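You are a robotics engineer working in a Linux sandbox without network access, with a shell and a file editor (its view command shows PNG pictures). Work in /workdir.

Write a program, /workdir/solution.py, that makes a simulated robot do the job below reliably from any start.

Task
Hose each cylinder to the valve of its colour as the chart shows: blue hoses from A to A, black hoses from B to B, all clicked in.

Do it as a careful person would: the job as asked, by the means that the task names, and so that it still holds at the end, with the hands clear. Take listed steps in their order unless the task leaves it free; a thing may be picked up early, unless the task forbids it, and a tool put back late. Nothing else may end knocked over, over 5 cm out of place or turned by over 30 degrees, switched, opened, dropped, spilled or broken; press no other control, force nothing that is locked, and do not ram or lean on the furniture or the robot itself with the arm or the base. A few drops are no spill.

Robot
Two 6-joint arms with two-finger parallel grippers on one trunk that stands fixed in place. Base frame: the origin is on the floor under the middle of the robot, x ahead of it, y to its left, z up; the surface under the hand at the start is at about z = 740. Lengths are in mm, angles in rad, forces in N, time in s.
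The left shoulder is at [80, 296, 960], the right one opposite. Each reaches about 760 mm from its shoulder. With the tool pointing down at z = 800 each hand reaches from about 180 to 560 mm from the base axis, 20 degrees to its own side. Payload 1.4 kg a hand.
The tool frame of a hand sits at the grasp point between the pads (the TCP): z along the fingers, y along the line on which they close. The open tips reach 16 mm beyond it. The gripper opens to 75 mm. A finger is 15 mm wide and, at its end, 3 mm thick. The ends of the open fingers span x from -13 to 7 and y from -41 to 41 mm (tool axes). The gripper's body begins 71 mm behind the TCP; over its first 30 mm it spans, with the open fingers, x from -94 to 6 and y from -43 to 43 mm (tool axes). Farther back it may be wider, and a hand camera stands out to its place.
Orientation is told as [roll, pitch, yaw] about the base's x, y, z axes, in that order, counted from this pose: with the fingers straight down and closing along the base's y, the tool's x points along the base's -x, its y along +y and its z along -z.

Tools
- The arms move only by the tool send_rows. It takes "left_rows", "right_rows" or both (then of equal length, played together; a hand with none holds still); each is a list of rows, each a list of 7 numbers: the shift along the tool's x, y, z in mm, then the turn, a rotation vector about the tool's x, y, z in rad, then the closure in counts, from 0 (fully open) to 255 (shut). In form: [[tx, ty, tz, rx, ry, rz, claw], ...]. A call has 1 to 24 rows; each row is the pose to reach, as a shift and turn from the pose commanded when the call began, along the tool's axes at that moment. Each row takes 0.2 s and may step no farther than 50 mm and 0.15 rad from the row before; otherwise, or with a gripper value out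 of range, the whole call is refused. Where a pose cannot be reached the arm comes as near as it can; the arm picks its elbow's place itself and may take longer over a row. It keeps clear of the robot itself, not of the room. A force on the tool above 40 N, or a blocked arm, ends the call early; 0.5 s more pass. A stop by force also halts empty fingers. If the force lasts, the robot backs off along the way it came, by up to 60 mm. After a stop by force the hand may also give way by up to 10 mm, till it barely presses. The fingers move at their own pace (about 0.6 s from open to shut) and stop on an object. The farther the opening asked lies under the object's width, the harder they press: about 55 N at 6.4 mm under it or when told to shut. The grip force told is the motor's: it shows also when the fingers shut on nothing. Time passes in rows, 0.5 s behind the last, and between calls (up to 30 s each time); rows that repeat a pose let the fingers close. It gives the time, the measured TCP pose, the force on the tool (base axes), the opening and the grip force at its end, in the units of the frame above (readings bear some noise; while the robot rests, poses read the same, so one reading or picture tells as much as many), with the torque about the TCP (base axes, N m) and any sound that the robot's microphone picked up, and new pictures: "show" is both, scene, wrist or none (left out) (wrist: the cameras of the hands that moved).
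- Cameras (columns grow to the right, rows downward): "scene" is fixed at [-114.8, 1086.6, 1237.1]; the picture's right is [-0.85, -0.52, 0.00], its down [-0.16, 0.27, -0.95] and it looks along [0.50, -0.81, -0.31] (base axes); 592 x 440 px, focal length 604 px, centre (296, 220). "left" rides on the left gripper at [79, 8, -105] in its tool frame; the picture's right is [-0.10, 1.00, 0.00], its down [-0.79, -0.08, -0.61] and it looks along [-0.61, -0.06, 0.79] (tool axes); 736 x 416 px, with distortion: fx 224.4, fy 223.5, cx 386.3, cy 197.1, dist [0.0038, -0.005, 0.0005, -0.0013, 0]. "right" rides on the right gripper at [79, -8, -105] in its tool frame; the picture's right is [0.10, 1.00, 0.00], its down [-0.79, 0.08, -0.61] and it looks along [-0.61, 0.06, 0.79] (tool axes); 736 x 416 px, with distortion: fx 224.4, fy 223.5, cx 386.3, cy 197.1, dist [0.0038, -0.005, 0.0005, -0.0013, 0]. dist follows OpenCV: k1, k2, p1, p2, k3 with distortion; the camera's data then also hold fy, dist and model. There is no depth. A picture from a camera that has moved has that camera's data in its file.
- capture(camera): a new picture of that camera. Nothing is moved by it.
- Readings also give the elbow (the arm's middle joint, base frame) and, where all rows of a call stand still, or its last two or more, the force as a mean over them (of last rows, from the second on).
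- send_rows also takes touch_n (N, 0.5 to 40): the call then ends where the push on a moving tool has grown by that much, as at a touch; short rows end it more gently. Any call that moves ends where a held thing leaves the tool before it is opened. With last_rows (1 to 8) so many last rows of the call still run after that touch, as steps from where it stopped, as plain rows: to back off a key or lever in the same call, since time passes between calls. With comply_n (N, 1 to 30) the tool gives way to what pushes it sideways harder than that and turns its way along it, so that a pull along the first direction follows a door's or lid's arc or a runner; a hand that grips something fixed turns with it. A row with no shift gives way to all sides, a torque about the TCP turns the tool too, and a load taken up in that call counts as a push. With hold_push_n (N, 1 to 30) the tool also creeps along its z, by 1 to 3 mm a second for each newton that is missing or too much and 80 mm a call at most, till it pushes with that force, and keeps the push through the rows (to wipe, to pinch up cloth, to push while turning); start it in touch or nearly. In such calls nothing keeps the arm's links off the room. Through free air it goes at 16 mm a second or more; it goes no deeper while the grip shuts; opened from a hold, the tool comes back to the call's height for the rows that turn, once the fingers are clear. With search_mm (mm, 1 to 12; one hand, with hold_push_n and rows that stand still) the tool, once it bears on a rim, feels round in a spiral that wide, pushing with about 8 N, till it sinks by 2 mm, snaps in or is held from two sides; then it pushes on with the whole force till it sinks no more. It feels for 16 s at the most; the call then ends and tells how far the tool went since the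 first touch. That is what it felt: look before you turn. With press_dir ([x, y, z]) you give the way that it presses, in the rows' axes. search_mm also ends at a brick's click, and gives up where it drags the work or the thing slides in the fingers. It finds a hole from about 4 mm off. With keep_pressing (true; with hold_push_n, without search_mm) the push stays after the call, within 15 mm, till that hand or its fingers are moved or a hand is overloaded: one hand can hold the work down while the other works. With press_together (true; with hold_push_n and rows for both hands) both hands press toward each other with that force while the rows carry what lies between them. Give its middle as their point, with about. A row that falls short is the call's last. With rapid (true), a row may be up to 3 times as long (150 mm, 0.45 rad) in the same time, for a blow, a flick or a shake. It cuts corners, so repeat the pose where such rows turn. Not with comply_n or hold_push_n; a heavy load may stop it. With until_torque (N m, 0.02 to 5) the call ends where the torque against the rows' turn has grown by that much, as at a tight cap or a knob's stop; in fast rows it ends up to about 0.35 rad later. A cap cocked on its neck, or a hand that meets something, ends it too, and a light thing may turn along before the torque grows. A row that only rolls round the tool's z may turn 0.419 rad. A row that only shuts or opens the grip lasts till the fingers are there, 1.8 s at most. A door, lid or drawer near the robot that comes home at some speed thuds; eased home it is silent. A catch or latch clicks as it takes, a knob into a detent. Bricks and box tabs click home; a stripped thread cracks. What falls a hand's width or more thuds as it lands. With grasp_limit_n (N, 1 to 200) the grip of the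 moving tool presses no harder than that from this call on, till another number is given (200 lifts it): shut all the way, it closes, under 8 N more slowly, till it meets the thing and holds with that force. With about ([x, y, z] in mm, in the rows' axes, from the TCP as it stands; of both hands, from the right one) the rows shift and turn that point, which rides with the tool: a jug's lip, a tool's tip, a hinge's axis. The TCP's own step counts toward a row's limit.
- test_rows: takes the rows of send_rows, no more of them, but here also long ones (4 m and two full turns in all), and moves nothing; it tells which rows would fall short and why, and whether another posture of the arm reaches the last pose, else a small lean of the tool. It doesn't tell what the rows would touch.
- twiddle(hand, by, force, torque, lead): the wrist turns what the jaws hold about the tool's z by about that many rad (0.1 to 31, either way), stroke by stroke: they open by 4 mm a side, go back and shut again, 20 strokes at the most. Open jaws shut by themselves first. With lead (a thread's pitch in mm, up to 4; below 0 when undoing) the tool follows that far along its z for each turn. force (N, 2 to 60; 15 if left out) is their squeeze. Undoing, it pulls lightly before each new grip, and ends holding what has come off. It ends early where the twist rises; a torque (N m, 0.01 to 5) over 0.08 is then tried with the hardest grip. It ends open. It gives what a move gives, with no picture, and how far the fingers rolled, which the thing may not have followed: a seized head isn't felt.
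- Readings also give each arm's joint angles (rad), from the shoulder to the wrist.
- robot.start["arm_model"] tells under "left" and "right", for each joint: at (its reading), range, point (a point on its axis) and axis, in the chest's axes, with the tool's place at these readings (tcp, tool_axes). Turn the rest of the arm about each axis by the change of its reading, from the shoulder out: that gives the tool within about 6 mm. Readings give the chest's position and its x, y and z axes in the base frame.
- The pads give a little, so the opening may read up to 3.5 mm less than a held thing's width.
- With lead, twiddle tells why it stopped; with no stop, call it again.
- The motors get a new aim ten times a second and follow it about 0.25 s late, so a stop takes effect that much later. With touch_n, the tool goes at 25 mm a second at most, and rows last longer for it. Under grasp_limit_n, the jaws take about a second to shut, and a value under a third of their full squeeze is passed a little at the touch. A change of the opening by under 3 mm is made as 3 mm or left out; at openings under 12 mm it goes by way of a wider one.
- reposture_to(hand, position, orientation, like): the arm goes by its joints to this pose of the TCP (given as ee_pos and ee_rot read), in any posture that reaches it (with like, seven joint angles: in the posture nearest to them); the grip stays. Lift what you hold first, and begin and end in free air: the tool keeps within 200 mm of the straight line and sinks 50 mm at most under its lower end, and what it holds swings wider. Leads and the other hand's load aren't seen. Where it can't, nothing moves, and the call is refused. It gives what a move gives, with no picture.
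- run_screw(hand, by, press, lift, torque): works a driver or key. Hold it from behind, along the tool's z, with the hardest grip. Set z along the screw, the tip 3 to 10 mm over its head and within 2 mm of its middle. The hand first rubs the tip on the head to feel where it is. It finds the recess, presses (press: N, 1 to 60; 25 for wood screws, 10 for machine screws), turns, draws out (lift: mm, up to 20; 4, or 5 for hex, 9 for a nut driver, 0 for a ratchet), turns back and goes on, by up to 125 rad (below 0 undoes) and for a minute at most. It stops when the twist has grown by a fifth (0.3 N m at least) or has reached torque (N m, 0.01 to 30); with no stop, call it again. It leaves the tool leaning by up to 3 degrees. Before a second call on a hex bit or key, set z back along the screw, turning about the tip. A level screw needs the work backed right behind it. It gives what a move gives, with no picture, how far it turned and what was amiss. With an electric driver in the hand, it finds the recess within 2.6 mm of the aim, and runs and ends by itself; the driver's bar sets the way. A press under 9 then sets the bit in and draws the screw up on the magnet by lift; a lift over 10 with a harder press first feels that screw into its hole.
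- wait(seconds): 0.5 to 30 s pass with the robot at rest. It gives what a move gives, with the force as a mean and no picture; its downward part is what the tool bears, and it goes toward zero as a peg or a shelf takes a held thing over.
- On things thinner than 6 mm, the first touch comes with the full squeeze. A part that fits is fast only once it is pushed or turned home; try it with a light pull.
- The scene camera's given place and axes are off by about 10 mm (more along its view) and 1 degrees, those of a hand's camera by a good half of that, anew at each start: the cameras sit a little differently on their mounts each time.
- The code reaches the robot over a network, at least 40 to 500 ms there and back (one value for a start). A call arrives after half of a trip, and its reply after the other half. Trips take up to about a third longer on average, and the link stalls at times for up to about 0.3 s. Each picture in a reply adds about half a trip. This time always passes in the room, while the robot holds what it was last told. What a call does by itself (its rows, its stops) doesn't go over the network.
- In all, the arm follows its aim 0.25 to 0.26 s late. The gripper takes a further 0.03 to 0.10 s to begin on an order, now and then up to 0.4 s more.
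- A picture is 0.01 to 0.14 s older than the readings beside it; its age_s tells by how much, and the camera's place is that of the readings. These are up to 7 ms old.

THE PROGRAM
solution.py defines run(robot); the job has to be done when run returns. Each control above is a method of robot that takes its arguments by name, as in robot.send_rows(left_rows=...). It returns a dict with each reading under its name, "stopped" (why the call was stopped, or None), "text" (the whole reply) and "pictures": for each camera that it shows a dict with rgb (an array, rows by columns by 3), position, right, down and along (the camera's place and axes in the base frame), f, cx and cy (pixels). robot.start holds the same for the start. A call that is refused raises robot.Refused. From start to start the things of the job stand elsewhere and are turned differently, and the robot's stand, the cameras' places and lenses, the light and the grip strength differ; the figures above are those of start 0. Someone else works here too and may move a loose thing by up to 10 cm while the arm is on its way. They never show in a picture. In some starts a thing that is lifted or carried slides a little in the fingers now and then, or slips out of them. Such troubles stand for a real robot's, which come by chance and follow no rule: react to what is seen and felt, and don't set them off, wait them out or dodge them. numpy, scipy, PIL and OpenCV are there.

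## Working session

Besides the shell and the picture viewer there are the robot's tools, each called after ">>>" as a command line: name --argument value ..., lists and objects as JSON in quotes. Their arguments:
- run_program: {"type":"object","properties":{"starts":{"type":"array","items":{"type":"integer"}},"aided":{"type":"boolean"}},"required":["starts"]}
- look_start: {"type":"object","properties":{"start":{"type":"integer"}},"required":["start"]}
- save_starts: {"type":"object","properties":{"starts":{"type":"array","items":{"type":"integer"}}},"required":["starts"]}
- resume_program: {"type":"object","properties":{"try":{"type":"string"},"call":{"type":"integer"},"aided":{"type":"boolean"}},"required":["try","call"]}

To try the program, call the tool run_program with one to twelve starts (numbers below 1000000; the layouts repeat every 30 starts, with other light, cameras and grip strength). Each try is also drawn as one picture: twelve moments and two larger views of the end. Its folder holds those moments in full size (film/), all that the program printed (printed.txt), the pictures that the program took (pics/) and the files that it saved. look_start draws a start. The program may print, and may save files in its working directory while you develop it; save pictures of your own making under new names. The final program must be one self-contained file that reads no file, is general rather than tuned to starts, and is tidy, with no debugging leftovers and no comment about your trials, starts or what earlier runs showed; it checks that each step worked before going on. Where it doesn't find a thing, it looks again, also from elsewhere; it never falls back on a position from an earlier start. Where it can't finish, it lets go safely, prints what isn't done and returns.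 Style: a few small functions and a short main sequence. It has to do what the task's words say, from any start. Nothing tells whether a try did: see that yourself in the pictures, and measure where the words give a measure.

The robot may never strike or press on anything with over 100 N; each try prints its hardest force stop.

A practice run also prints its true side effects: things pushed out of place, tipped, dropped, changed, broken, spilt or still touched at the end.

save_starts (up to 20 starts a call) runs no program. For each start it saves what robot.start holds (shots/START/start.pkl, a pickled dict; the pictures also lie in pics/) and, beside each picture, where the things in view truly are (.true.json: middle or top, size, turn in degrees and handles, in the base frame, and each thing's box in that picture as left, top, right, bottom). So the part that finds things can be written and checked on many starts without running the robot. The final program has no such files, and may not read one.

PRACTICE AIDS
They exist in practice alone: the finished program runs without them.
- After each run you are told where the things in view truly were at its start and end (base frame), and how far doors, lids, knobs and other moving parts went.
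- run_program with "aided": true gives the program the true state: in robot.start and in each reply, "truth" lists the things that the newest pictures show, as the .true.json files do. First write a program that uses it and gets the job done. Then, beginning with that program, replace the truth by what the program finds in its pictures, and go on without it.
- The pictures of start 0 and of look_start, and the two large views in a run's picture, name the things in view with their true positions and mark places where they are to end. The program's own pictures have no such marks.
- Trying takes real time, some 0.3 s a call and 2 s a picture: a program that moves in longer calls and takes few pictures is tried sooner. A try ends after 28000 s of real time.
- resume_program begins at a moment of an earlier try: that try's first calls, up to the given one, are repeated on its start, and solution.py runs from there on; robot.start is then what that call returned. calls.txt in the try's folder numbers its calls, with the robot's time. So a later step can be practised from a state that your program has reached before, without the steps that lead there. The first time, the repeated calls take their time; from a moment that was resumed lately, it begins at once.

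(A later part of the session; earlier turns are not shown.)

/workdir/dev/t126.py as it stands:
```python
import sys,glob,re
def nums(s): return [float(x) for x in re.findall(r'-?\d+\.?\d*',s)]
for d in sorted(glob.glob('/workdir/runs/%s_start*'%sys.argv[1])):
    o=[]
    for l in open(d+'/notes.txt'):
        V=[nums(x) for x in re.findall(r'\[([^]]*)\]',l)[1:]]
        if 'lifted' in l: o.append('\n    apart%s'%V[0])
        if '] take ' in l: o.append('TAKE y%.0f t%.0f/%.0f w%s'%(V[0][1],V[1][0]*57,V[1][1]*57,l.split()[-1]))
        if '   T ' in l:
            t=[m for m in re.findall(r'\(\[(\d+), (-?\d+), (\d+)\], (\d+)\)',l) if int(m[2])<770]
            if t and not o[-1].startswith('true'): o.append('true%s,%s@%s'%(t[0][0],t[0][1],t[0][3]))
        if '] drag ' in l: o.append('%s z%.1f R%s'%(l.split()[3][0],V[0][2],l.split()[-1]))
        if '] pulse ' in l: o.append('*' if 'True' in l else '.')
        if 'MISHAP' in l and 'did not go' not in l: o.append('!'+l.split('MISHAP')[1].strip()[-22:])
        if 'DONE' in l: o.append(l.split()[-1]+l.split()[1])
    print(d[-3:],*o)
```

```bash
cd /workdir/dev; sed -i "s/    o=\[\]/    o=['']/" t126.py; python3 t126.py 062
```

```text
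123  true259,-16@13 
    apart[57.0, -45.0] true259,-16@13 TAKE y-9 t8/10 w13.4 l z0.6 R6.5 * true247,-25@16 
    apart[66.0, -70.0] true247,-25@16 TAKE y-16 t5/13 w12.2 l z-0.6 R4.6 . * true260,-24@15 
    apart[60.0, -73.0] true260,-24@15 TAKE y-14 t8/13 w11.8 l z1.0 R7.0 * r z-1.4 R5.1 . * True550s]
152  true235,-13@15 
    apart[59.0, -45.0] true235,-13@15 TAKE y-8 t6/11 w13.4 l z-0.1 R3.8 . . . . . true228,-25@22 
    apart[61.0, -67.0] true228,-25@22 TAKE y-18 t10/13 w13.4 l z0.0 R4.5 * true228,-24@22 
    apart[63.0, -69.0] true228,-24@22 TAKE y-18 t11/13 w12.0 l z-0.1 R3.4 . . . . . ![-0.147 -3.767 -5.153]
158  true235,-4@12 
    apart[66.0, -48.0] true235,-4@12 TAKE y-5 t4/11 w13.6 l z-0.2 R5.7 * true236,-20@19 
    apart[69.0, -64.0] true236,-20@19 TAKE y-24 t7/13 w13.3 l z-1.3 R4.4 . * true240,-20@21 
    apart[66.0, -63.0] true240,-20@21 TAKE y-23 t9/13 w13.4
160  true233,-11@14 
    apart[61.0, -47.0] true233,-11@14 TAKE y-9 t6/10 w13.5 l z-0.3 R5.7 . * true229,-27@19 
    apart[63.0, -63.0] true229,-27@19 TAKE y-24 t5/13 w13.6 l z-0.2 R4.3 . * true230,-29@19 
    apart[64.0, -61.0] true230,-29@19 TAKE y-27 t7/13 w13.5 l z-0.6 R3.7 . . * r z-2.3 R5.1 * True531s]
164  true276,-19@14 
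    apart[-59.0, -41.0] true276,-19@14 TAKE y-13 t-6/11 w13.3 l z-0.0 R5.5 * 
    apart[-47.0, -90.0] true267,-4@12 TAKE y3 t-4/13 w13.2 l z0.8 R5.9 . * 
    apart[-54.0, -96.0] true284,1@12 TAKE y8 t-1/13 w13.4 l z0.7 R4.3 . . . . . l z-0.9 R2.7 . .
166  true268,-4@11 
    apart[-61.0, -44.0] true268,-4@11 TAKE y-8 t-6/11 w13.3 l z0.0 R6.8 . * true268,-16@11 
    apart[-60.0, -68.0] true268,-16@11 TAKE y-21 t-6/13 w13.3 l z-0.1 R7.7 *
170  true277,-12@14 
    apart[-60.0, -43.0] true277,-12@14 TAKE y-8 t-4/11 w13.3 l z-0.1 R5.4 * 
    apart[-58.0, -78.0] true276,-14@16 TAKE y-10 t-5/13 w13.0 l z0.2 R4.0 . . . . . 
    apart[-50.0, -99.0] true271,8@12 TAKE y13 t-3/13 w11.9 l z0.6 R5.2 . . * r z-1.6 R5.6 * True536s]
183  true255,-18@13 
    apart[64.0, -43.0] true255,-18@13 TAKE y-9 t5/11 w13.6 l z0.6 R6.3 * true252,-33@15 
    apart[66.0, -64.0] true252,-33@15 TAKE y-24 t7/13 w13.3 l z0.5 R6.4 * true257,-34@15 
    apart[62.0, -64.0] true257,-34@15 TAKE y-23 t9/13 w13.6 l z1.0 R7.9 . . * r z-1.1 R5.6 * True532s]
188  true238,-1@13 
    apart[62.0, -50.0] true238,-1@13 TAKE y-4 t5/10 w13.3 l z-0.1 R5.1 * true238,-19@17 
    apart[62.0, -66.0] true238,-20@17 TAKE y-21 t7/13 w13.3 l z-0.6 R5.5 * true234,-17@19 
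    apart[68.0, -69.0] true234,-17@19 TAKE y-21 t6/13 w13.3
202  true258,-4@13 
    apart[60.0, -47.0] true258,-4@13 TAKE y-6 t8/11 w12.0 l z0.0 R5.2 . . . true258,-20@20 
    apart[57.0, -66.0] true258,-20@20 TAKE y-22 t10/13 w12.0 l z0.5 R5.2 . * true251,-18@18 
    apart[61.0, -68.0] true251,-18@18 TAKE y-19 t8/13 w12.0 l z0.4 R5.2 . * r z-2.2 R6.1 * True466s]
204  true281,-13@17 
    apart[-58.0, -39.0] true281,-13@17 TAKE y-15 t-8/11 w13.2 l z-1.9 R3.7 . * true285,-15@15 
    apart[-59.0, -73.0] true285,-15@15 TAKE y-16 t-5/13 w13.5 l z-2.2 R3.4 . * true284,-8@14 
    apart[-60.0, -78.0] true284,-8@14 TAKE y-8 t-3/14 w13.5 l z-0.5 R4.8 * r z-1.7 R6.2 * True450s]
307  true267,-20@13 
    apart[-56.0, -40.0] true267,-20@13 TAKE y-12 t-7/11 w13.7 l z-0.2 R6.0 . . . . . true260,3@9 
    apart[-47.0, -99.0] true260,3@9 TAKE y13 t-3/14 w0.0 !s missed the free plug true252,-29@18 
    apart[-26.0, -67.0] true252,-29@18 TAKE y-22 t-12/13 w13.3 l z0.6 R5.1 . . . . . true277,-20@18 
    apart[-30.0, -78.0] true277,-20@18 TAKE y-12 t-11/13 w13.7 l z-0.2 R3.2 . . . . . l z-0.3 R3.1 . .
```

```bash
cd /workdir/dev; ls -la; wc -l a_geom.py b_kin.py c_arm.py d_plate.py e_plugs.py f_fetch.py g_take.py h_insert.py i_main.py
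```

```text
total 2088
drwxr-xr-x  2 agent agent   4096 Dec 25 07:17 .
drwxr-xr-x 18 agent agent   4096 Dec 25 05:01 ..
-rw-r--r--  1 agent agent   4821 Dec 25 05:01 a_geom.py
-rwxr-xr-x  1 agent agent    148 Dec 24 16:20 all.sh
-rw-r--r--  1 agent agent   2276 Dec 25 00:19 b_kin.py
-rw-r--r--  1 agent agent   4826 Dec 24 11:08 base.py
-rwxr-xr-x  1 agent agent    115 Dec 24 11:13 build.sh
-rw-r--r--  1 agent agent  10139 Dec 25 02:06 c_arm.py
-rw-r--r--  1 agent agent   1425 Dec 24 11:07 cam.py
-rw-r--r--  1 agent agent 598061 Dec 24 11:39 coll.pkl
-rw-r--r--  1 agent agent  11562 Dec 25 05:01 d_plate.py
-rw-r--r--  1 agent agent   5210 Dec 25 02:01 e1.py
-rw-r--r--  1 agent agent   1210 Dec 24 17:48 e10.py
-rw-r--r--  1 agent agent    986 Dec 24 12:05 e11.py
-rw-r--r--  1 agent agent   3106 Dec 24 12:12 e12.py
-rw-r--r--  1 agent agent    882 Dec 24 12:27 e13.py
-rw-r--r--  1 agent agent   1311 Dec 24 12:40 e14.py
-rw-r--r--  1 agent agent   1618 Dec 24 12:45 e15.py
-rw-r--r--  1 agent agent   1559 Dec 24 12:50 e16.py
-rw-r--r--  1 agent agent   1710 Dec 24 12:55 e17.py
-rw-r--r--  1 agent agent   2068 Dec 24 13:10 e18.py
-rw-r--r--  1 agent agent   1012 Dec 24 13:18 e19.py
-rw-r--r--  1 agent agent   1974 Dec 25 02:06 e2.py
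-rw-r--r--  1 agent agent    974 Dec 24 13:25 e20.py
-rw-r--r--  1 agent agent   2200 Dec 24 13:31 e21.py
-rw-r--r--  1 agent agent   1458 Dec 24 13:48 e22.py
-rw-r--r--  1 agent agent    837 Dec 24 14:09 e23.py
-rw-r--r--  1 agent agent   1056 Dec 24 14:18 e24.py
-rw-r--r--  1 agent agent   1347 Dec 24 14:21 e25.py
-rw-r--r--  1 agent agent   1165 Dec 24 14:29 e26.py
-rw-r--r--  1 agent agent   1028 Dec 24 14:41 e27.py
-rw-r--r--  1 agent agent   1035 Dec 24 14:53 e28.py
-rw-r--r--  1 agent agent   1313 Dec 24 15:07 e29.py
-rw-r--r--  1 agent agent   1217 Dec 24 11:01 e3.py
-rw-r--r--  1 agent agent   1129 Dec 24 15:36 e30.py
-rw-r--r--  1 agent agent    514 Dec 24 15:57 e31.py
-rw-r--r--  1 agent agent    987 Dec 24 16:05 e32.py
-rw-r--r--  1 agent agent   1024 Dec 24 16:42 e33.py
-rw-r--r--  1 agent agent   2511 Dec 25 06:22 e34.py
-rw-r--r--  1 agent agent    941 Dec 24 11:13 e4.py
-rw-r--r--  1 agent agent    757 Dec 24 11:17 e5.py
-rw-r--r--  1 agent agent   1915 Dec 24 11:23 e6.py
-rw-r--r--  1 agent agent   4233 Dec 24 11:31 e7.py
-rw-r--r--  1 agent agent   1047 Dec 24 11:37 e8.py
-rw-r--r--  1 agent agent   2822 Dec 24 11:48 e9.py
-rw-r--r--  1 agent agent    840 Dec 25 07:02 e_exp.py
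-rw-r--r--  1 agent agent   7878 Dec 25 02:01 e_plugs.py
-rw-r--r--  1 agent agent   1146 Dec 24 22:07 e_probe.py
-rw-r--r--  1 agent agent    132 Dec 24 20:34 e_res.py
-rw-r--r--  1 agent agent    368 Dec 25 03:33 e_two.py
-rw-r--r--  1 agent agent    158 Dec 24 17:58 ed.py
-rw-r--r--  1 agent agent    597 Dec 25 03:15 ed100.py
-rw-r--r--  1 agent agent   1952 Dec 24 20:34 ev.py
-rw-r--r--  1 agent agent  12716 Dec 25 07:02 f_fetch.py
-rw-r--r--  1 agent agent    940 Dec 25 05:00 final.py
-rw-r--r--  1 agent agent  69688 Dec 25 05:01 final_058.txt
-rw-r--r--  1 agent agent   5479 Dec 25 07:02 g_take.py
-rw-r--r--  1 agent agent   1532 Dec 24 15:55 h0.py
-rw-r--r--  1 agent agent  15658 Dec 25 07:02 h_insert.py
-rw-r--r--  1 agent agent    464 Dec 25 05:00 head.txt
-rw-r--r--  1 agent agent   3432 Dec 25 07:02 i_main.py
-rw-r--r--  1 agent agent   1465 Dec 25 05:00 lint.py
-rw-r--r--  1 agent agent    740 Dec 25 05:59 m.py
-rw-r--r--  1 agent agent    420 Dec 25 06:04 m2.py
-rw-r--r--  1 agent agent   1509 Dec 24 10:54 model.py
-rwxr-xr-x  1 agent agent    439 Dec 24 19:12 n.sh
-rw-r--r--  1 agent agent 500184 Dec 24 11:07 obs.pkl
-rw-r--r--  1 agent agent   2153 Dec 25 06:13 off.py
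-rw-r--r--  1 agent agent   6914 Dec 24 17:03 old_fetch.txt
-rw-r--r--  1 agent agent   9180 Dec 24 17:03 old_insert.txt
-rw-r--r--  1 agent agent   3938 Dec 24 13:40 old_plugs.py
-rw-r--r--  1 agent agent  13588 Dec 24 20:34 p1.py
-rw-r--r--  1 agent agent   4475 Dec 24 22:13 p2.py
-rw-r--r--  1 agent agent   1015 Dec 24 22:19 p3.py
-rw-r--r--  1 agent agent    582 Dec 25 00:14 p4.py
-rw-r--r--  1 agent agent    100 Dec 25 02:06 p5.py
-rw-r--r--  1 agent agent    996 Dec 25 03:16 p6.py
-rw-r--r--  1 agent agent    765 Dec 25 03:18 p7.py
-rw-r--r--  1 agent agent   1020 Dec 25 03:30 p8.py
-rw-r--r--  1 agent agent   1667 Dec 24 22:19 restore.py
-rw-r--r--  1 agent agent    605 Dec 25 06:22 restore2.py
-rw-r--r--  1 agent agent   3111 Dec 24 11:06 ring0.py
-rw-r--r--  1 agent agent    769 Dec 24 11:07 t1.py
-rw-r--r--  1 agent agent    738 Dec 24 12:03 t10.py
-rw-r--r--  1 agent agent   2098 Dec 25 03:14 t100.py
-rw-r--r--  1 agent agent   2387 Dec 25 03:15 t101.py
-rw-r--r--  1 agent agent    826 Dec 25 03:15 t102.py
-rw-r--r--  1 agent agent   1278 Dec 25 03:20 t103.py
-rw-r--r--  1 agent agent   1205 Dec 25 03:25 t104.py
-rw-r--r--  1 agent agent    572 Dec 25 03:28 t105.py
-rw-r--r--  1 agent agent   2076 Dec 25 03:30 t106.py
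-rw-r--r--  1 agent agent    551 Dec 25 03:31 t107.py
-rw-r--r--  1 agent agent   1138 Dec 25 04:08 t108.py
-rw-r--r--  1 agent agent   2425 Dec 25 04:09 t109.py
-rw-r--r--  1 agent agent    628 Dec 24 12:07 t11.py
-rw-r--r--  1 agent agent   1941 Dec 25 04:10 t110.py
-rw-r--r--  1 agent agent   1239 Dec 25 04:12 t111.py
-rw-r--r--  1 agent agent   1224 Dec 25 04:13 t112.py
-rw-r--r--  1 agent agent   1199 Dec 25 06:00 t113.py
-rw-r--r--  1 agent agent   1738 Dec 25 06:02 t114.py
-rw-r--r--  1 agent agent   1099 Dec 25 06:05 t115.py
-rw-r--r--  1 agent agent   1107 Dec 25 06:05 t116.py
-rw-r--r--  1 agent agent   1099 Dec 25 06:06 t117.py
-rw-r--r--  1 agent agent   1411 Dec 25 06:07 t118.py
-rw-r--r--  1 agent agent    849 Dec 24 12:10 t12.py
-rw-r--r--  1 agent agent   1656 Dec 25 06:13 t120.py
-rw-r--r--  1 agent agent   1962 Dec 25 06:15 t121.py
-rw-r--r--  1 agent agent    793 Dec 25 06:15 t122.py
-rw-r--r--  1 agent agent   1380 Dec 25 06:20 t123.py
-rw-r--r--  1 agent agent   1341 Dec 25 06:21 t124.py
-rw-r--r--  1 agent agent   1459 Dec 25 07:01 t125.py
-rw-r--r--  1 agent agent    997 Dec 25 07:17 t126.py
-rw-r--r--  1 agent agent   1662 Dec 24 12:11 t13.py
-rw-r--r--  1 agent agent    550 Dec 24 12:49 t14.py
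-rw-r--r--  1 agent agent    977 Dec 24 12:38 t15.py
-rw-r--r--  1 agent agent    903 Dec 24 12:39 t16.py
-rw-r--r--  1 agent agent    825 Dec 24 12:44 t17.py
-rw-r--r--  1 agent agent   2368 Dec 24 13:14 t18.py
-rw-r--r--  1 agent agent   1434 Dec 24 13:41 t19.py
-rw-r--r--  1 agent agent   1271 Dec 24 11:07 t2.py
-rw-r--r--  1 agent agent    782 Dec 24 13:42 t20.py
-rw-r--r--  1 agent agent   1897 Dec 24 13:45 t21.py
-rw-r--r--  1 agent agent   1129 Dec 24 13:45 t22.py
-rw-r--r--  1 agent agent    559 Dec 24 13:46 t23.py
-rw-r--r--  1 agent agent    335 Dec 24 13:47 t24.py
-rw-r--r--  1 agent agent    596 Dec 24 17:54 t25.py
-rw-r--r--  1 agent agent    679 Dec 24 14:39 t26.py
-rw-r--r--  1 agent agent    451 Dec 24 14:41 t27.py
-rw-r--r--  1 agent agent   2222 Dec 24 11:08 t3.py
-rw-r--r--  1 agent agent   1175 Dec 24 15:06 t30.py
-rw-r--r--  1 agent agent   1261 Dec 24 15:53 t31.py
-rw-r--r--  1 agent agent   1324 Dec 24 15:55 t32.py
-rw-r--r--  1 agent agent   1261 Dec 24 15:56 t33.py
-rw-r--r--  1 agent agent    571 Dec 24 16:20 t34.py
-rw-r--r--  1 agent agent   1127 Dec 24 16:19 t35.py
-rw-r--r--  1 agent agent    653 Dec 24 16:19 t36.py
-rw-r--r--  1 agent agent    522 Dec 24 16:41 t37.py
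-rw-r--r--  1 agent agent   1142 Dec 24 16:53 t38.py
-rw-r--r--  1 agent agent   1178 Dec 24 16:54 t39.py
-rw-r--r--  1 agent agent    899 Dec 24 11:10 t4.py
-rw-r--r--  1 agent agent   1074 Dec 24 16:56 t40.py
-rw-r--r--  1 agent agent   1019 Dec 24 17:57 t41.py
-rw-r--r--  1 agent agent   2295 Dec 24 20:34 t42.py
-rw-r--r--  1 agent agent    457 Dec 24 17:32 t43.py
-rw-r--r--  1 agent agent   1013 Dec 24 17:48 t44.py
-rw-r--r--  1 agent agent    705 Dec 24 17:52 t45.py
-rw-r--r--  1 agent agent   1235 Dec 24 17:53 t46.py
-rw-r--r--  1 agent agent    737 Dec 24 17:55 t47.py
-rw-r--r--  1 agent agent   1526 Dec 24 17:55 t48.py
-rw-r--r--  1 agent agent    796 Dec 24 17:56 t49.py
-rw-r--r--  1 agent agent   2132 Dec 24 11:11 t5.py
-rw-r--r--  1 agent agent   1342 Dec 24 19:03 t50.py
-rw-r--r--  1 agent agent   1177 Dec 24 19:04 t51.py
-rw-r--r--  1 agent agent   1148 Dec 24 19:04 t52.py
-rw-r--r--  1 agent agent    492 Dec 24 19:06 t53.py
-rw-r--r--  1 agent agent    887 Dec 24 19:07 t54.py
-rw-r--r--  1 agent agent   1484 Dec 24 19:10 t55.py
-rw-r--r--  1 agent agent    793 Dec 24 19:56 t56.py
-rw-r--r--  1 agent agent   1593 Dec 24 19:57 t57.py
-rw-r--r--  1 agent agent    939 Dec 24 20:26 t58.py
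-rw-r--r--  1 agent agent   1264 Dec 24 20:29 t59.py
-rw-r--r--  1 agent agent    749 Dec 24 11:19 t6.py
-rw-r--r--  1 agent agent    507 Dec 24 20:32 t60.py
-rw-r--r--  1 agent agent   1404 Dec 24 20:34 t61.py
-rw-r--r--  1 agent agent   2031 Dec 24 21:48 t62.py
-rw-r--r--  1 agent agent    541 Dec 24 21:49 t63.py
-rw-r--r--  1 agent agent   1428 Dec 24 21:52 t64.py
-rw-r--r--  1 agent agent   1524 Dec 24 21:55 t65.py
-rw-r--r--  1 agent agent   1808 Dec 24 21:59 t66.py
-rw-r--r--  1 agent agent   1138 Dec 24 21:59 t67.py
-rw-r--r--  1 agent agent   2623 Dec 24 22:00 t68.py
-rw-r--r--  1 agent agent   1363 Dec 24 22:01 t69.py
-rw-r--r--  1 agent agent   1260 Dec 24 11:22 t7.py
-rw-r--r--  1 agent agent   1155 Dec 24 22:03 t70.py
-rw-r--r--  1 agent agent    965 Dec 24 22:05 t71.py
-rw-r--r--  1 agent agent    772 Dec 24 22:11 t72.py
-rw-r--r--  1 agent agent    813 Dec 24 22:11 t73.py
-rw-r--r--  1 agent agent   1934 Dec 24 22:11 t74.py
-rw-r--r--  1 agent agent    655 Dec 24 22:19 t75.py
-rw-r--r--  1 agent agent   1450 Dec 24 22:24 t76.py
-rw-r--r--  1 agent agent   1716 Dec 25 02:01 t77.py
-rw-r--r--  1 agent agent   1368 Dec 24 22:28 t78.py
-rw-r--r--  1 agent agent   1281 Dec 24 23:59 t79.py
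-rw-r--r--  1 agent agent   1953 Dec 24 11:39 t8.py
-rw-r--r--  1 agent agent   2371 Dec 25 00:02 t80.py
-rw-r--r--  1 agent agent   1040 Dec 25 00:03 t81.py
-rw-r--r--  1 agent agent   1853 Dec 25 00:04 t82.py
-rw-r--r--  1 agent agent   1028 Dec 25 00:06 t83.py
-rw-r--r--  1 agent agent   2544 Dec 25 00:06 t84.py
-rw-r--r--  1 agent agent   1517 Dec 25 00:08 t85.py
-rw-r--r--  1 agent agent    850 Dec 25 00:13 t86.py
-rw-r--r--  1 agent agent    409 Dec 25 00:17 t87.py
-rw-r--r--  1 agent agent   1766 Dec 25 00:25 t88.py
-rw-r--r--  1 agent agent   1234 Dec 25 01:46 t89.py
-rw-r--r--  1 agent agent   1380 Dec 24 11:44 t9.py
-rw-r--r--  1 agent agent   1573 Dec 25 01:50 t90.py
-rw-r--r--  1 agent agent    668 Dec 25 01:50 t91.py
-rw-r--r--  1 agent agent   1503 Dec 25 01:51 t92.py
-rw-r--r--  1 agent agent   1189 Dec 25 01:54 t93.py
-rw-r--r--  1 agent agent   2038 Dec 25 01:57 t94.py
-rw-r--r--  1 agent agent   2230 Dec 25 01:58 t95.py
-rw-r--r--  1 agent agent   1153 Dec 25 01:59 t96.py
-rw-r--r--  1 agent agent    963 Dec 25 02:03 t97.py
-rw-r--r--  1 agent agent   1175 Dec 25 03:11 t98.py
-rw-r--r--  1 agent agent   1205 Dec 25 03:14 t99.py
-rw-r--r--  1 agent agent   1236 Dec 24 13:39 view.py
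-rw-r--r--  1 agent agent    970 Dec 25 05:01 x_help.py
-rw-r--r--  1 agent agent     12 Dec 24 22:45 x_lim.py
-rw-r--r--  1 agent agent   1373 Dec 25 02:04 x_rep.py
-rw-r--r--  1 agent agent  13221 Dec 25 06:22 x_state.py
-rw-r--r--  1 agent agent   1702 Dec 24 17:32 z_dev.py
  144 a_geom.py
   47 b_kin.py
  214 c_arm.py
  226 d_plate.py
  141 e_plugs.py
  242 f_fetch.py
  106 g_take.py
  299 h_insert.py
   94 i_main.py
 1513 total
```

```bash
cd /workdir/dev; cat g_take.py h_insert.py i_main.py
```

```text
# ---------------------------------------------------------------- getting both ends into the hands

TAKE_SLANT = np.radians(59)  # at less slant the gripper's body would push the hose away
TAKE_DEPTH, HELD_DEPTH = 7.0, 10.0  # a standing plug gives way a little toward the fingertips


def standing_spot(arm, plate):
    """Where the free plug of the held hose is to stand, so that both legs are just in front of the plate."""
    farther = arm.sign * arm.grip.bend
    return np.array([max(plate.place[0] - 165 + 30 * farther, 250 + 20 * farther), 0, TABLE_Z])


def stand(arm, plate):
    """Stands the free plug of the held hose on its nipple; tells about where it is, and its least tilt toward this hand.

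    A hose that has been handled may have lost its shape: it is drawn back farther, till the nipple trails behind."""
    s, side, spot = arm.sign, -arm.sign * arm.grip.bend, standing_spot(arm, plate)
    way, tilt = (((30, 90), (50, 60)), 11) if arm.grip.fresh else (((45, 90), (60, 60), (84, 60)), 13.5)

    def holding(y, z):
        return aim(spot + [arm.grip.gap * side, s * y, z], -s * np.pi / 2, arm.grip.slant)
    height = max(arm.tool[2, 3] - TABLE_Z, 200)
    if s * arm.tool[1, 3] > 150:
        arm.travel(arm.near(holding(300 + max(0, s * plate.place[1]), height), plate.boxes), plate.boxes, 25)
    if height > 250:
        arm.travel(arm.near(holding(30, height), plate.boxes, 0), plate.boxes, 25)
    arm.travel(arm.near(holding(way[0][0], 165), plate.boxes, 0), plate.boxes, 15)
    arm.robot.wait(seconds=1.5)
    arm.move(*(holding(y, z) for y, z in way), step=8)
    return spot, np.radians(tilt)


def find_standing(arm, plate, colour, spot, tilt):
    """Measures the plug that stands near a spot from three sides; the other hand learns from it how its hose hangs."""
    grip, views = arm.other.grip, []
    fresh, grip.fresh = grip.fresh, False
    arm.open(75)
    for yaw in (-0.55, 0.55, 0):
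        T = shift(spot) @ turn(2, yaw - arm.sign * np.pi / 2) @ aim([-75, 0, 125], 0, 0.3)
        arm.travel(arm.near(T, plate.boxes, 8), plate.boxes)
        keep('look',st=state(plate),side=arm.side,what='stand',spot=spot) #dbg
        views.append(arm.view())
    maps = [materials(view, colour) for view in views]
    found = find_plugs(views, maps, spot, 75, 0.6, np.radians([7, 15, 25, 35]),
                       arm.sign * np.pi / 2 + np.array([-1.5, 1.6]))
    dbg('  standing', [(round(f[0], 2), f[1][:3, 3].round().tolist()) for f in found[:3]]); tell(arm.robot, colour)

    def lifted(plug):
        return plug[2, 3] - plug_at(0, 0, 0, np.arccos(np.clip(-plug[2, 0], -1, 1)))[2, 3]

    def prior(plug):
        more = arm.sign * plug[1, 0] - tilt
        return [lifted(plug) / 1.2, more / (0.1 if more > 0 else 0.01)]
    if not found:
        grip.bend, grip.gap = -grip.bend, LEG_GAP
        raise Mishap("the free plug was not seen standing")
    plug = refine_plug(views, maps, refine_plug(views, maps, found[0][1], prior, 40), prior, 40)
    sight, apart = plug[:3, 3] - views[-1].T[:3, 3], (arm.other.tool - plug)[:2, 3]
    grip.gap = np.clip(arm.sign * grip.bend * apart[0], 0, 75)
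    dbg('  lifted', lifted(plug), apart.round(), 'gap', grip.gap)
    if abs(lifted(plug)) > 12 or norm(apart) < 40 or fresh and arm.sign * plug[1, 3] > 12:
        raise Mishap("the free plug does not stand well")
    return shift(-sight / sight[2] * lifted(plug)) @ plug


def take(arm, plate, colour, spot, tilt):
    """Grips the standing plug from the side; where room is short, the closing fingers right it a little."""
    plug = find_standing(arm, plate, colour, spot, tilt)
    middle, (righting, roll) = apply(plug, [-24, 0, 0]), choices(np.arange(-8, 9) * 0.025, np.arange(0, 6.28, 0.05))
    plugs = shift(middle) @ turn(1, righting) @ shift(-middle) @ plug
    at = grasp(plugs, TAKE_SLANT, TAKE_DEPTH, roll=roll)
    poses = np.stack([at @ shift(15, 0, -35), at], 1)
    in_hoses = np.maximum(-arm.room(poses, plate.boxes).min(1), 0)
    cost = 100 * norm(at[:, :2, 1] - [arm.sign, 0]) + 3 * in_hoses + abs(righting / 0.04) ** 3
    best = arm.best_of(poses, cost, plate.solid, 2)
    if best is None:
        raise Mishap("the free plug is out of reach")
    before, at = poses[best]
    arm.open(32)
    arm.travel(before, plate.boxes, 25)
    arm.settle(before, 1.5)
    arm.move(at, step=8)
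    arm.settle(at, 1.5, 2)
    plug = inv(arm.tool) @ plugs[best]
    arm.open(0)
    dbg('take', arm.side, (arm.tool @ plug)[:3, 3].round(1), 'axis', (arm.tool @ plug)[:3, 0], 'miss', untwist(inv(at) @ arm.tool).round(2), righting[best].round(3), arm.width)
    if not 11.3 < arm.width < 16.5:
        let_go(arm)
        raise Mishap("the fingers missed the free plug")
    arm.grip = Grip(plug, arm.other.grip.bend, HELD_DEPTH - TAKE_DEPTH)


def let_go(arm):
    arm.grip = None
    arm.open(28)
    arm.move(arm.tool @ shift(0, 0, -25), shift(60 * UP) @ arm.tool @ shift(0, 0, -25), step=15)


def put_down(arm, plate):
    """Stands the held hose on the table and lets it sink over like a gate, so that it is not kinked."""
    spot = shift(standing_spot(arm, plate)[0] - LEG_GAP * arm.sign * arm.grip.bend, arm.sign * 350, TABLE_Z) @ turn(2, -arm.sign * np.pi / 2)
    arm.travel(arm.near(spot @ holding_at(arm.grip, 0, [0, 0, 140]), plate.boxes, 0), plate.boxes, 20)
    arm.move(*(spot @ holding_at(arm.grip, tilt, [40 * tilt, 0, 12 + 30 * np.cos(tilt)]) for tilt in np.linspace(0, 1.57, 7)), step=12)
    let_go(arm)


# ---------------------------------------------------------------- plugging in

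GRIPPER = np.array([[[-94, -43, -190], [6, 43, -58]], [[-45, -18, -58], [7, 18, 16]], [[6, -15, -135], [105, 15, -100]]])
BLOCKS = np.array([[x, 20, 16, 165] for x in (-56, 0, 56)])  # middles and half sizes of the rows on the plate
STRAIGHT_ELBOW = -1.02  # beyond this the arm neither yields nor feels well
# Where a plug may come down, counted from its port, so that the hand then pushes fitted hoses aside rather than down.
DESCENTS = np.array([[0, 0, 0], [-45, 0, 0], [-30, 30, 0], [-30, -30, 0], [0, 32, 0], [0, -32, 0]])


def at_port(port, yaw):
    return shift(PORTS[port]) @ turn(2, yaw)


def holding_at(grip, tilt, offset):
    """The tool's pose (port frame) that has the plug's tip at an offset, the plug tilted with its top forward."""
    T = aim([0, 0, 0], 0, grip.slant - tilt)
    return shift(offset - (T @ grip.plug)[..., :3, 3]) @ T


class Plugging:
    """An arm that brings its plug to a port; offsets count from the port, with x pointing away from the hand."""

    def __init__(self, arm, plate, port, yaw, lean, *descent):
        self.arm, self.port, self.on_plate, self.descent = arm, port, at_port(port, yaw), np.array(descent)
        self.frame, self.tilt, self.upright = plate.T @ self.on_plate, arm.grip.slant - lean, 0.012
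        self.lead, self.landed, self.clicked = np.zeros(6), 0.0, False

    @property
    def plug(self):
        return self.arm.tool @ self.arm.grip.plug

    @property
    def tip(self):
        return (inv(self.frame) @ self.plug)[:3, 3]

    @property
    def sunk(self):
        """How far the tip is below where it touched down."""
        return self.landed - self.plug[2, 3]

    def pose(self, tilt, offset):
        return self.frame @ holding_at(self.arm.grip, tilt, offset)

    def aims(self, tilt, offset, force=(0, 0, 0)):
        return self.arm.aims(self.pose(tilt, offset), self.arm.grip.plug, self.frame[:3, :3] @ force) + self.lead

    def play(self, aims):
        drive({self.arm: list(frames(self.arm.base, np.array(aims))[-1])}, pressing=True)
        text = self.arm.reply["text"]
        self.clicked = (self.clicked or "snap" in text) and not re.search(r"\bpop\b", text)

    def ease(self, goal, rows=3, shake=0):
        """Goes to these aims, and shakes the joints there with so many strokes."""
        start = joints(self.arm.base, self.arm.command)
        rows = max(rows, int(norm(goal - start) / 0.06) + 1)
        self.play([*np.linspace(start, goal, rows + 1)[1:], *shaken(goal, shake)])

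    def look(self):
        """Corrects where the port is taken to be, and the plug in the fingers."""
        view = self.arm.view()
        self.arm.grip.check(self.arm, view)
        T = self.on_plate @ inv(self.frame) @ view.T
        for reach in (8.0, 3.0):
            ports, pixels = trace_ports(view, T, reach, half_hidden=self.port)
            if len(ports):
                T = camera_from_ports(view, T, ports, pixels, 2, 0.015)
        self.frame = view.T @ inv(T) @ self.on_plate
        self.ports=ports; keep('hover', side=self.arm.side, frame=self.frame, T=view.T, plug=self.plug) #dbg

    def land(self, aside, press):
        """Sets the tilted nipple down beyond the hole; the joints get a lead against hoses that push the hand off."""
        over = np.array([11 - self.arm.grip.give, aside, 7])
        log = [] #dbg
        for _ in range(4):
            self.ease(self.aims(self.tilt, over), 2, 2)
            self.look()
            log.append(self.tip.round(1)) #dbg
            if norm(self.tip - over) < 4.5:
                break
            if not self.arm.reply["stopped"]:
                self.lead = np.clip(self.lead + 0.8 * (self.aims(self.tilt, over) - self.lead - self.arm.q), -0.08, 0.08)
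        self.ease(self.aims(self.tilt, over * [1, 1, 0], -UP))
        self.ease(self.aims(self.tilt, over * [1, 1, 0], -press * UP), 2)
        self.look()
        self.landed = self.plug[2, 3]
        dbg('land', self.arm.side, *log, self.lead.round(2), self.arm.grip.quality, self.arm.width, len(self.ports), '' if self.port in self.ports else 'PORT NOT SEEN')

    def seat(self, aside, press):
        """Draws the nipple back over the port till it drops in, and rights it there; tells whether it sank."""
        top, least, sideways, stalls = self.tip[2], 2 + press / 4, 0.0, 0
        pull, hole = least, np.clip(-2.4 * (top + 0.85), -5, 3)  # the landing's height tells the error along the line of sight
        log = ['hole %.1f' % hole, str(self.tip.round(1))] #dbg
        for _ in range(22):
            last = self.tip
            way = unit([-max(last[0] - hole, 3), 1.2 * (aside - last[1]), 0])
            self.ease(self.aims(self.tilt, last + 1.5 * way, pull * way + [0, sideways, -press]), 1)
            self.look()
            left, moved = self.tip[0] - hole, (self.tip - last) @ way
            log.append('%.1f:%s%s' % (pull, self.tip.round(1), '' if self.port in self.ports else '?')) #dbg
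            stalls = stalls + 1 if moved < 0.5 else 0
            pull += 0.5 * (moved < 1.5)
            sideways += 0.25 * np.clip(aside - self.tip[1], -2, 2) * (moved < 1.5)
            dipped = stalls and left < 4.5 and self.tip[2] < top - 0.7
            if dipped or stalls > 1 and left < 2.5 and pull > least + 1.2 or left < -7 or pull > 10:
                break
        if -7 < left < 5:
            self.ease(self.aims(self.tilt, self.tip - UP, pull / 2 * way - 9 * UP), 1)
            self.ease(self.aims(self.upright, self.tip - 2 * UP, -9 * UP), 5, 4)
            if 1 < self.sunk < 3:
                self.pulse(self.upright, 17)
        dbg('drag', self.arm.side, round(np.degrees(self.arm.grip.slant)), *log, 'press %.1f side %.1f upright %.1f' % (press, sideways, self.sunk))
        return self.sunk > 2.5 and norm(self.tip[:2] - [hole, 0]) < 7

    def find_hole(self):
        for aside, press in ((0, 4), (0, 6), (1.2, 5), (-1.2, 5), (0, 7)):
            self.land(aside, press)
            if not -4.7 < self.tip[2] < 4.5:  # the plug does not sit in the fingers as it is taken to
                dbg('MISHAP landed at', self.tip)
                break
            if self.seat(aside, press):
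                return True
            self.lift()
        return False

    def pulse(self, tilt, peak):
        """Pushes the seated plug, as hard as the arm's aims have room for; near the trunk a little outward as well."""
        rows = []
        self.peak = (0, 0) #dbg
        for push in np.minimum([12, 16, 19, 22, peak - 1, peak, 20, 14, 8], peak):
            aims = np.array([self.aims(tilt, self.tip - 2 * UP, out * self.frame[0, :3] - push * UP) for out in range(7)])
            free = self.arm.room(frames(self.arm.base, aims)[-1]) > -2
            if free.any() or push < 15:
                rows.append(aims[free.argmax()])
                self.peak = max(self.peak, (int(push), int(free.argmax()))) #dbg
        self.play(rows)

    def snap(self):
        """Pushes till it clicks; the plug latches only when quite upright, so the tilt follows the way that it sinks."""
        depths, step, seat = {}, 0, self.tip
        while len(depths) < 5 and not self.clicked and (len(depths) < 2 or max(depths.values()) > 4):
            tilt = self.upright + 0.055 * step
            if depths:
                self.ease(self.aims(tilt, self.tip - UP, -8 * UP), 2, 2)
            tip = self.tip #dbg
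            self.pulse(tilt, min(25 + len(depths), 28))
            depths[step] = self.sunk
            dbg('pulse', self.arm.side, round(np.degrees(tilt), 1), '%d+%d' % self.peak, tip.round(1), self.tip.round(1), 'sunk %.1f' % self.sunk, self.clicked)
            if norm((self.tip - seat)[:2]) > 6 or self.sunk > 15:  # it has jumped out, or slid in the fingers
                break
            low, high = min(depths), max(depths)
            step = low - 1 if low > -3 and (depths[low] + 0.5 * low >= depths[high] + 0.5 * high or high > 1) else high + 1
        self.upright = np.clip(self.upright + 0.03 * max(depths, key=depths.get, default=0), -0.05, 0.09)
        return self.clicked

    def push_home(self):
        """Tells whether the seated plug clicked in, at once or after being lifted out and seated anew."""
        if not self.snap():
            self.lift()
            if not (self.find_hole() and self.snap()):
                return False
        self.unload()
        return True

    def unload(self):
        self.ease(self.aims(self.arm.grip.slant - np.arccos(-self.arm.tool[2, 2]), self.tip + 3 * UP))

    def lift(self):
        self.unload()
        for pull in range(6, 22, 2):
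            if self.clicked:
                self.play([self.aims(self.upright, self.tip, pull * UP)])
        self.ease(self.aims(0.1, self.tip * [1, 1, 0] + 16 * UP), 3, 2)


def bending(poses, points, sinking):
    """How sharply a hose has to give way to the gripper in each row of poses, whichever way it does so best."""
    c = apply(inv(poses), points)[..., None, :]
    low, high = c - GRIPPER[:, 0] + 4, GRIPPER[:, 1] + 4 - c
    hit = row, step, point, _ = np.nonzero((np.minimum(low, high) > 0).all(-1))
    T, harms = poses[row, step], np.zeros((5, len(poses)))
    ahead = unit(T[:, :3, 2] * [1, 1, 0])
    trapped = sinking & (((points[point] - T[:, :3, 3]) * ahead).sum(-1) < 10)
    for harm, angle in zip(harms, np.radians([-90, -45, 0, 45, 90])):
        way = np.einsum("ni,nij->nj", apply(turn(2, angle), ahead), T[:, :3, :3])
        escape = (np.where(way > 0, high[hit], low[hit]) / (abs(way) + 1e-6)).min(-1)
        ease = np.where(trapped, 1 + np.cos(angle), 1 - np.cos(angle) / 2)
        np.maximum.at(harm, row, escape * ease * (100 / points[point, 2]) ** 1.5)
    return harms.min(0)


def stances(arm, plate, port, other_port, hoses):
    """Yaws, leans and descents for a hand at a port, and what speaks against each: alone, and with each hose in place."""
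    swerve, lean, k = choices(np.radians(np.arange(-40, 111, 5)), np.radians([38, 42, 46]), range(len(DESCENTS)))
    yaw, tilt, descent = arm.sign * (swerve - np.pi / 2), TAKE_SLANT - lean, DESCENTS[k]
    grip = Grip(inv(grasp(np.eye(4), TAKE_SLANT, HELD_DEPTH)), 0)
    ways = [holding_at(grip, 0 * tilt, [0, 0, -10]), holding_at(grip, tilt, [12, 0, 0])]
    ways += [holding_at(grip, tilt * (170 - z) / 156, descent + z * UP) for z in range(14, 171, 26)]
    poses = at_port(port, yaw)[:, None] @ np.stack(ways, 1)
    other = plate.T @ at_port(other_port, arm.sign * np.pi / 2) @ ways[1][0]
    room = arm.room(plate.T @ poses, plate.solid[2:], other)
    pushing = arm.room(arm.tool_at(arm.aims(plate.T @ poses[:, 0], grip.plug, [5, 0, -22])), (), other)
    camera = apply(poses[:, 0], [[90, 0, -116]])
    over_block = (abs(camera[..., :2] - BLOCKS[:, :2]) < BLOCKS[:, 2:] + 16).all(-1).any(-1)
    stretched = STRAIGHT_ELBOW - arm.joints_for(plate.T @ poses[:, :3])[..., 2].min(1)
    tight = np.maximum([([12, 20, 20] - room[:, :3]).max(1), 1 - room.min(1) / 5, -4 * pushing, 70 * stretched], 0)
    alone = 3000 * over_block + 2 * (tight ** 2).sum(0) + 60 * swerve ** 2 + 100 * ((tilt.max() - tilt) / 0.07) ** 3 + norm(descent)
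    return np.c_[yaw, lean, descent], alone, {
        hose: bending(poses[:, :2], arch(hose), False) ** 2
        + np.mean([bending(poses[:, 2:], arch(hose, sway), True) ** 2 for sway in (-35, 0, 35)], 0) for hose in hoses}


def plan(plate, hoses):
    """Orders the hoses, each with a stance for both hands, so that the hands keep clear of those plugged before."""
    ends = {port: stances(arm, plate, port, other, hoses) for hose in hoses for arm, port, other in zip(plate.arms, hose, hose[::-1])}

    def best(port, before):
        stance, alone, with_hose = ends[port]
        cost = alone + sum(with_hose[hose] for hose in before)
        return cost.min(), *stance[cost.argmin()]

    def steps(order):
        return np.array([[best(port, order[:k]) for port in hose] for k, hose in enumerate(order)])
    order = min(permutations(hoses), key=lambda order: (steps(order)[..., 0] ** 2).sum())
    dbg('plan', *['%d,%d '%h+'/'.join('%d@%d%s%s'%(c,round(np.degrees(y)),'*'*int(t>0.7),'[%d,%d]'%(u,v) if u or v else '') for c,y,t,u,v,_ in x)+' |' for h,x in zip(order,steps(order))])
    return list(zip(order, steps(order)[..., 1:]))


def raised(T, z):
    return shift(max(0, z - T[2, 3]) * UP) @ T


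def withdraw(arm, plate, side):
    """Takes a hand out from under the hoses toward a side and up; where one holds it, it tips forward till that slides off."""
    edge, lean = arm.tool @ shift(-94, 0, -85), np.arccos(-arm.tool[2, 2])
    back = -unit(edge[:3, 2] * [1, 1, 0])

    def tipped(pitch, away, aside):
        return shift(away * back + (6 + away / 2) * UP) @ edge @ turn(1, pitch) @ shift(94, aside, 85)
    arm.creep(tipped(0.2, 5, 0))
    for pitch, away, aside in ((0.2, 10, 45 * side), (lean / 2, 30, 70 * side), (lean, 45, 70 * side),
                               *((lean + 0.4, 45, y) for y in (70 * side, 50, -50))):
        low = arm.near(tipped(pitch, away, aside), plate.solid[2:], 3)
        arm.creep(low)
        if arm.creep(arm.near(raised(low, plate.place[2] + 180), plate.solid)):
            return
        dbg('withdraw', arm.side, '%d/%d' % (np.degrees(pitch), aside))
        arm.other.view(); arm.view() #dbg
    raise Mishap("the " + arm.side + " hand is caught in a hose")


def failing_end(ends):
    """Clicks the plugs in one after the other; tells the end at which that fails, if any.

    The second waits nearer to the first where the hose would else be strained enough to turn that in the fingers."""
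    strain = norm(PORTS[ends[0].port] - PORTS[ends[1].port]) - 195
    try:
        if strain > 0:
            ends[1].ease(ends[1].aims(ends[1].tilt, ends[1].descent + [5, 0, 16] + strain * np.array([1.8, 0, 1])))
        return next((end for end in ends if not (end.find_hole() and end.push_home())), None)
    except Mishap:
        dbg('MISHAP a plug slipped out')
        return min(ends, key=lambda end: bool(end.arm.grip))


def carry(arms, poses, step=25):
    drive({arm: arm.line(T, step=step, angle=0.08) for arm, T in zip(arms, poses)})


def plug_in(plate, hose, stances):
    """Brings both held plugs to their ports and clicks them in; failing that, one hand has the hose in front again."""
    ends = [Plugging(arm, plate, port, *stance) for arm, port, stance in zip(plate.arms, hose, stances)]
    height = 170 if plate.hoses else 50
    front = [shift(0, end.arm.sign * 15, 0) @ raised(end.arm.tool, plate.place[2] + height + 20) for end in ends]
    carry(plate.arms, front)
    carry(plate.arms, [end.pose(0, end.descent + height * UP) for end in ends])
    keep('top', st=state(plate)) #dbg
    for arm in plate.arms:
        arm.grip.check(arm, arm.view())
    dbg('top', *[a.grip.quality for a in plate.arms])
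    carry(plate.arms, [end.pose(end.tilt, end.descent + [5, 0, 16]) for end in ends], 20)
    keep('over', st=state(plate)) #dbg
    failed = failing_end(sorted(ends, key=lambda end: -end.arm.grip.give))
    if not failed:
        plate.hoses.append(hose)
    for end in ends:
        if failed and end.arm.grip:
            end.lift()
        else:
            end.arm.grip = None
            end.arm.open(28)
    keep('open', st=state(plate)) #dbg
    for end in sorted(ends[::1 if PORT_IS_A[hose[0]] else -1], key=lambda end: bool(end.arm.grip)):
        withdraw(end.arm, plate, np.sign(end.descent[1]))
    if failed:
        carry(plate.arms, [raised(T, plate.place[2] + 210) for T in front])
        let_go(failed.arm)
        raise Mishap("a plug did not go into its port")


# ---------------------------------------------------------------- the job

def attempt(step, *arguments):
    """Runs a step that may fail; tells the mishap, if there was one."""
    try:
        step(*arguments)
    except Mishap as mishap:
        pass  # print
        dbg('MISHAP', mishap)
        return mishap
    return None


def rise(arm, plate):
    """Lifts a hand clear of the hoses; it keeps a plug that it holds well, and nothing else."""
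    if not arm.grip and arm.claw > 200:
        arm.open(25)
    z = plate.place[2] + (250 if arm.grip and arm.tool[0, 3] > plate.place[0] - 80 else 170)
    if arm.tool[2, 3] < z - 30:
        arm.move(arm.near(raised(arm.tool, z), plate.solid, 0), step=25)


def regrip(holder, plate, colour, misses):
    """Gets the free plug into the other hand; where that keeps failing, the hose is laid down to be picked anew."""
    park(holder.other, plate)
    if misses > 3:
        return put_down(holder, plate)
    take(holder.other, plate, colour, *stand(holder, plate))


def connect(plate, hose, stances):
    """Fits one hose, going on from whatever the hands hold after a mishap."""
    colour, tried, misses, searches = colour_of(hose), [], 0, 0
    for _ in range(30):
        holders = [arm for arm in plate.arms if arm.grip]
        misses = misses + 1 if len(holders) == 1 else 0
        keep('step', st=state(plate)); dbg('STEP', hose, colour, [a.side for a in holders]) #dbg
        if len(holders) == 2:
            mishap = attempt(plug_in, plate, hose, stances)
        elif holders:
            mishap = attempt(regrip, holders[0], plate, colour, misses)
        else:
            mishap = attempt(fetch, plate, colour, tried)
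        for arm in plate.arms if mishap else ():
            attempt(rise, arm, plate)
        searches += isinstance(mishap, NoHose)
        if hose in plate.hoses or searches > 1:
            return
        if robot_time() > TLIMIT: raise TimeoutError #dbg
    for arm in plate.arms:
        if arm.grip and (arm.other.grip or attempt(put_down, arm, plate)):
            attempt(let_go, arm)


def colour_of(hose):
    return "blue" if PORT_IS_A[hose[0]] else "black"


def open_ports(plate):
    """The ports that a last look from both sides shows empty."""
    empty = set()
    for arm in plate.arms:
        attempt(park, arm.other, plate)
        T = aim(apply(plate.T, [0, arm.sign * 150, 200]), -arm.sign * np.pi / 2, 0.2)
        attempt(lambda: arm.travel(arm.near(T, plate.boxes), plate.boxes))
        view = arm.view()
        empty.update(trace_ports(view, inv(plate.T) @ view.T, 6.0)[0])
    return empty


def run(robot):
    try:
        plate = learn_plate(make_arms(robot))
        steps = plan(plate, plate.wanted())
    except Mishap as mishap:
        print("Not done: no hose is fitted, as", mishap)
        return
    keep('cal', st=state(plate)); dbg('plate', plate.place, plate.rms, len(plate.sightings)) #dbg
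    finish(plate, steps)


def finish(plate, steps):
    for hose, stances in steps:
        connect(plate, hose, stances)
        dbg('DONE', hose, hose in plate.hoses)
    empty = open_ports(plate)
    dbg('NOTE empty', *empty)
    for arm in plate.arms:
        attempt(park, arm, plate)
    for hose, _ in steps:
        if hose not in plate.hoses or empty.intersection(hose):
            print("Not done: the", colour_of(hose), "hose of the", ("near", "middle", "far")[hose[0] // 4], "valve")
```

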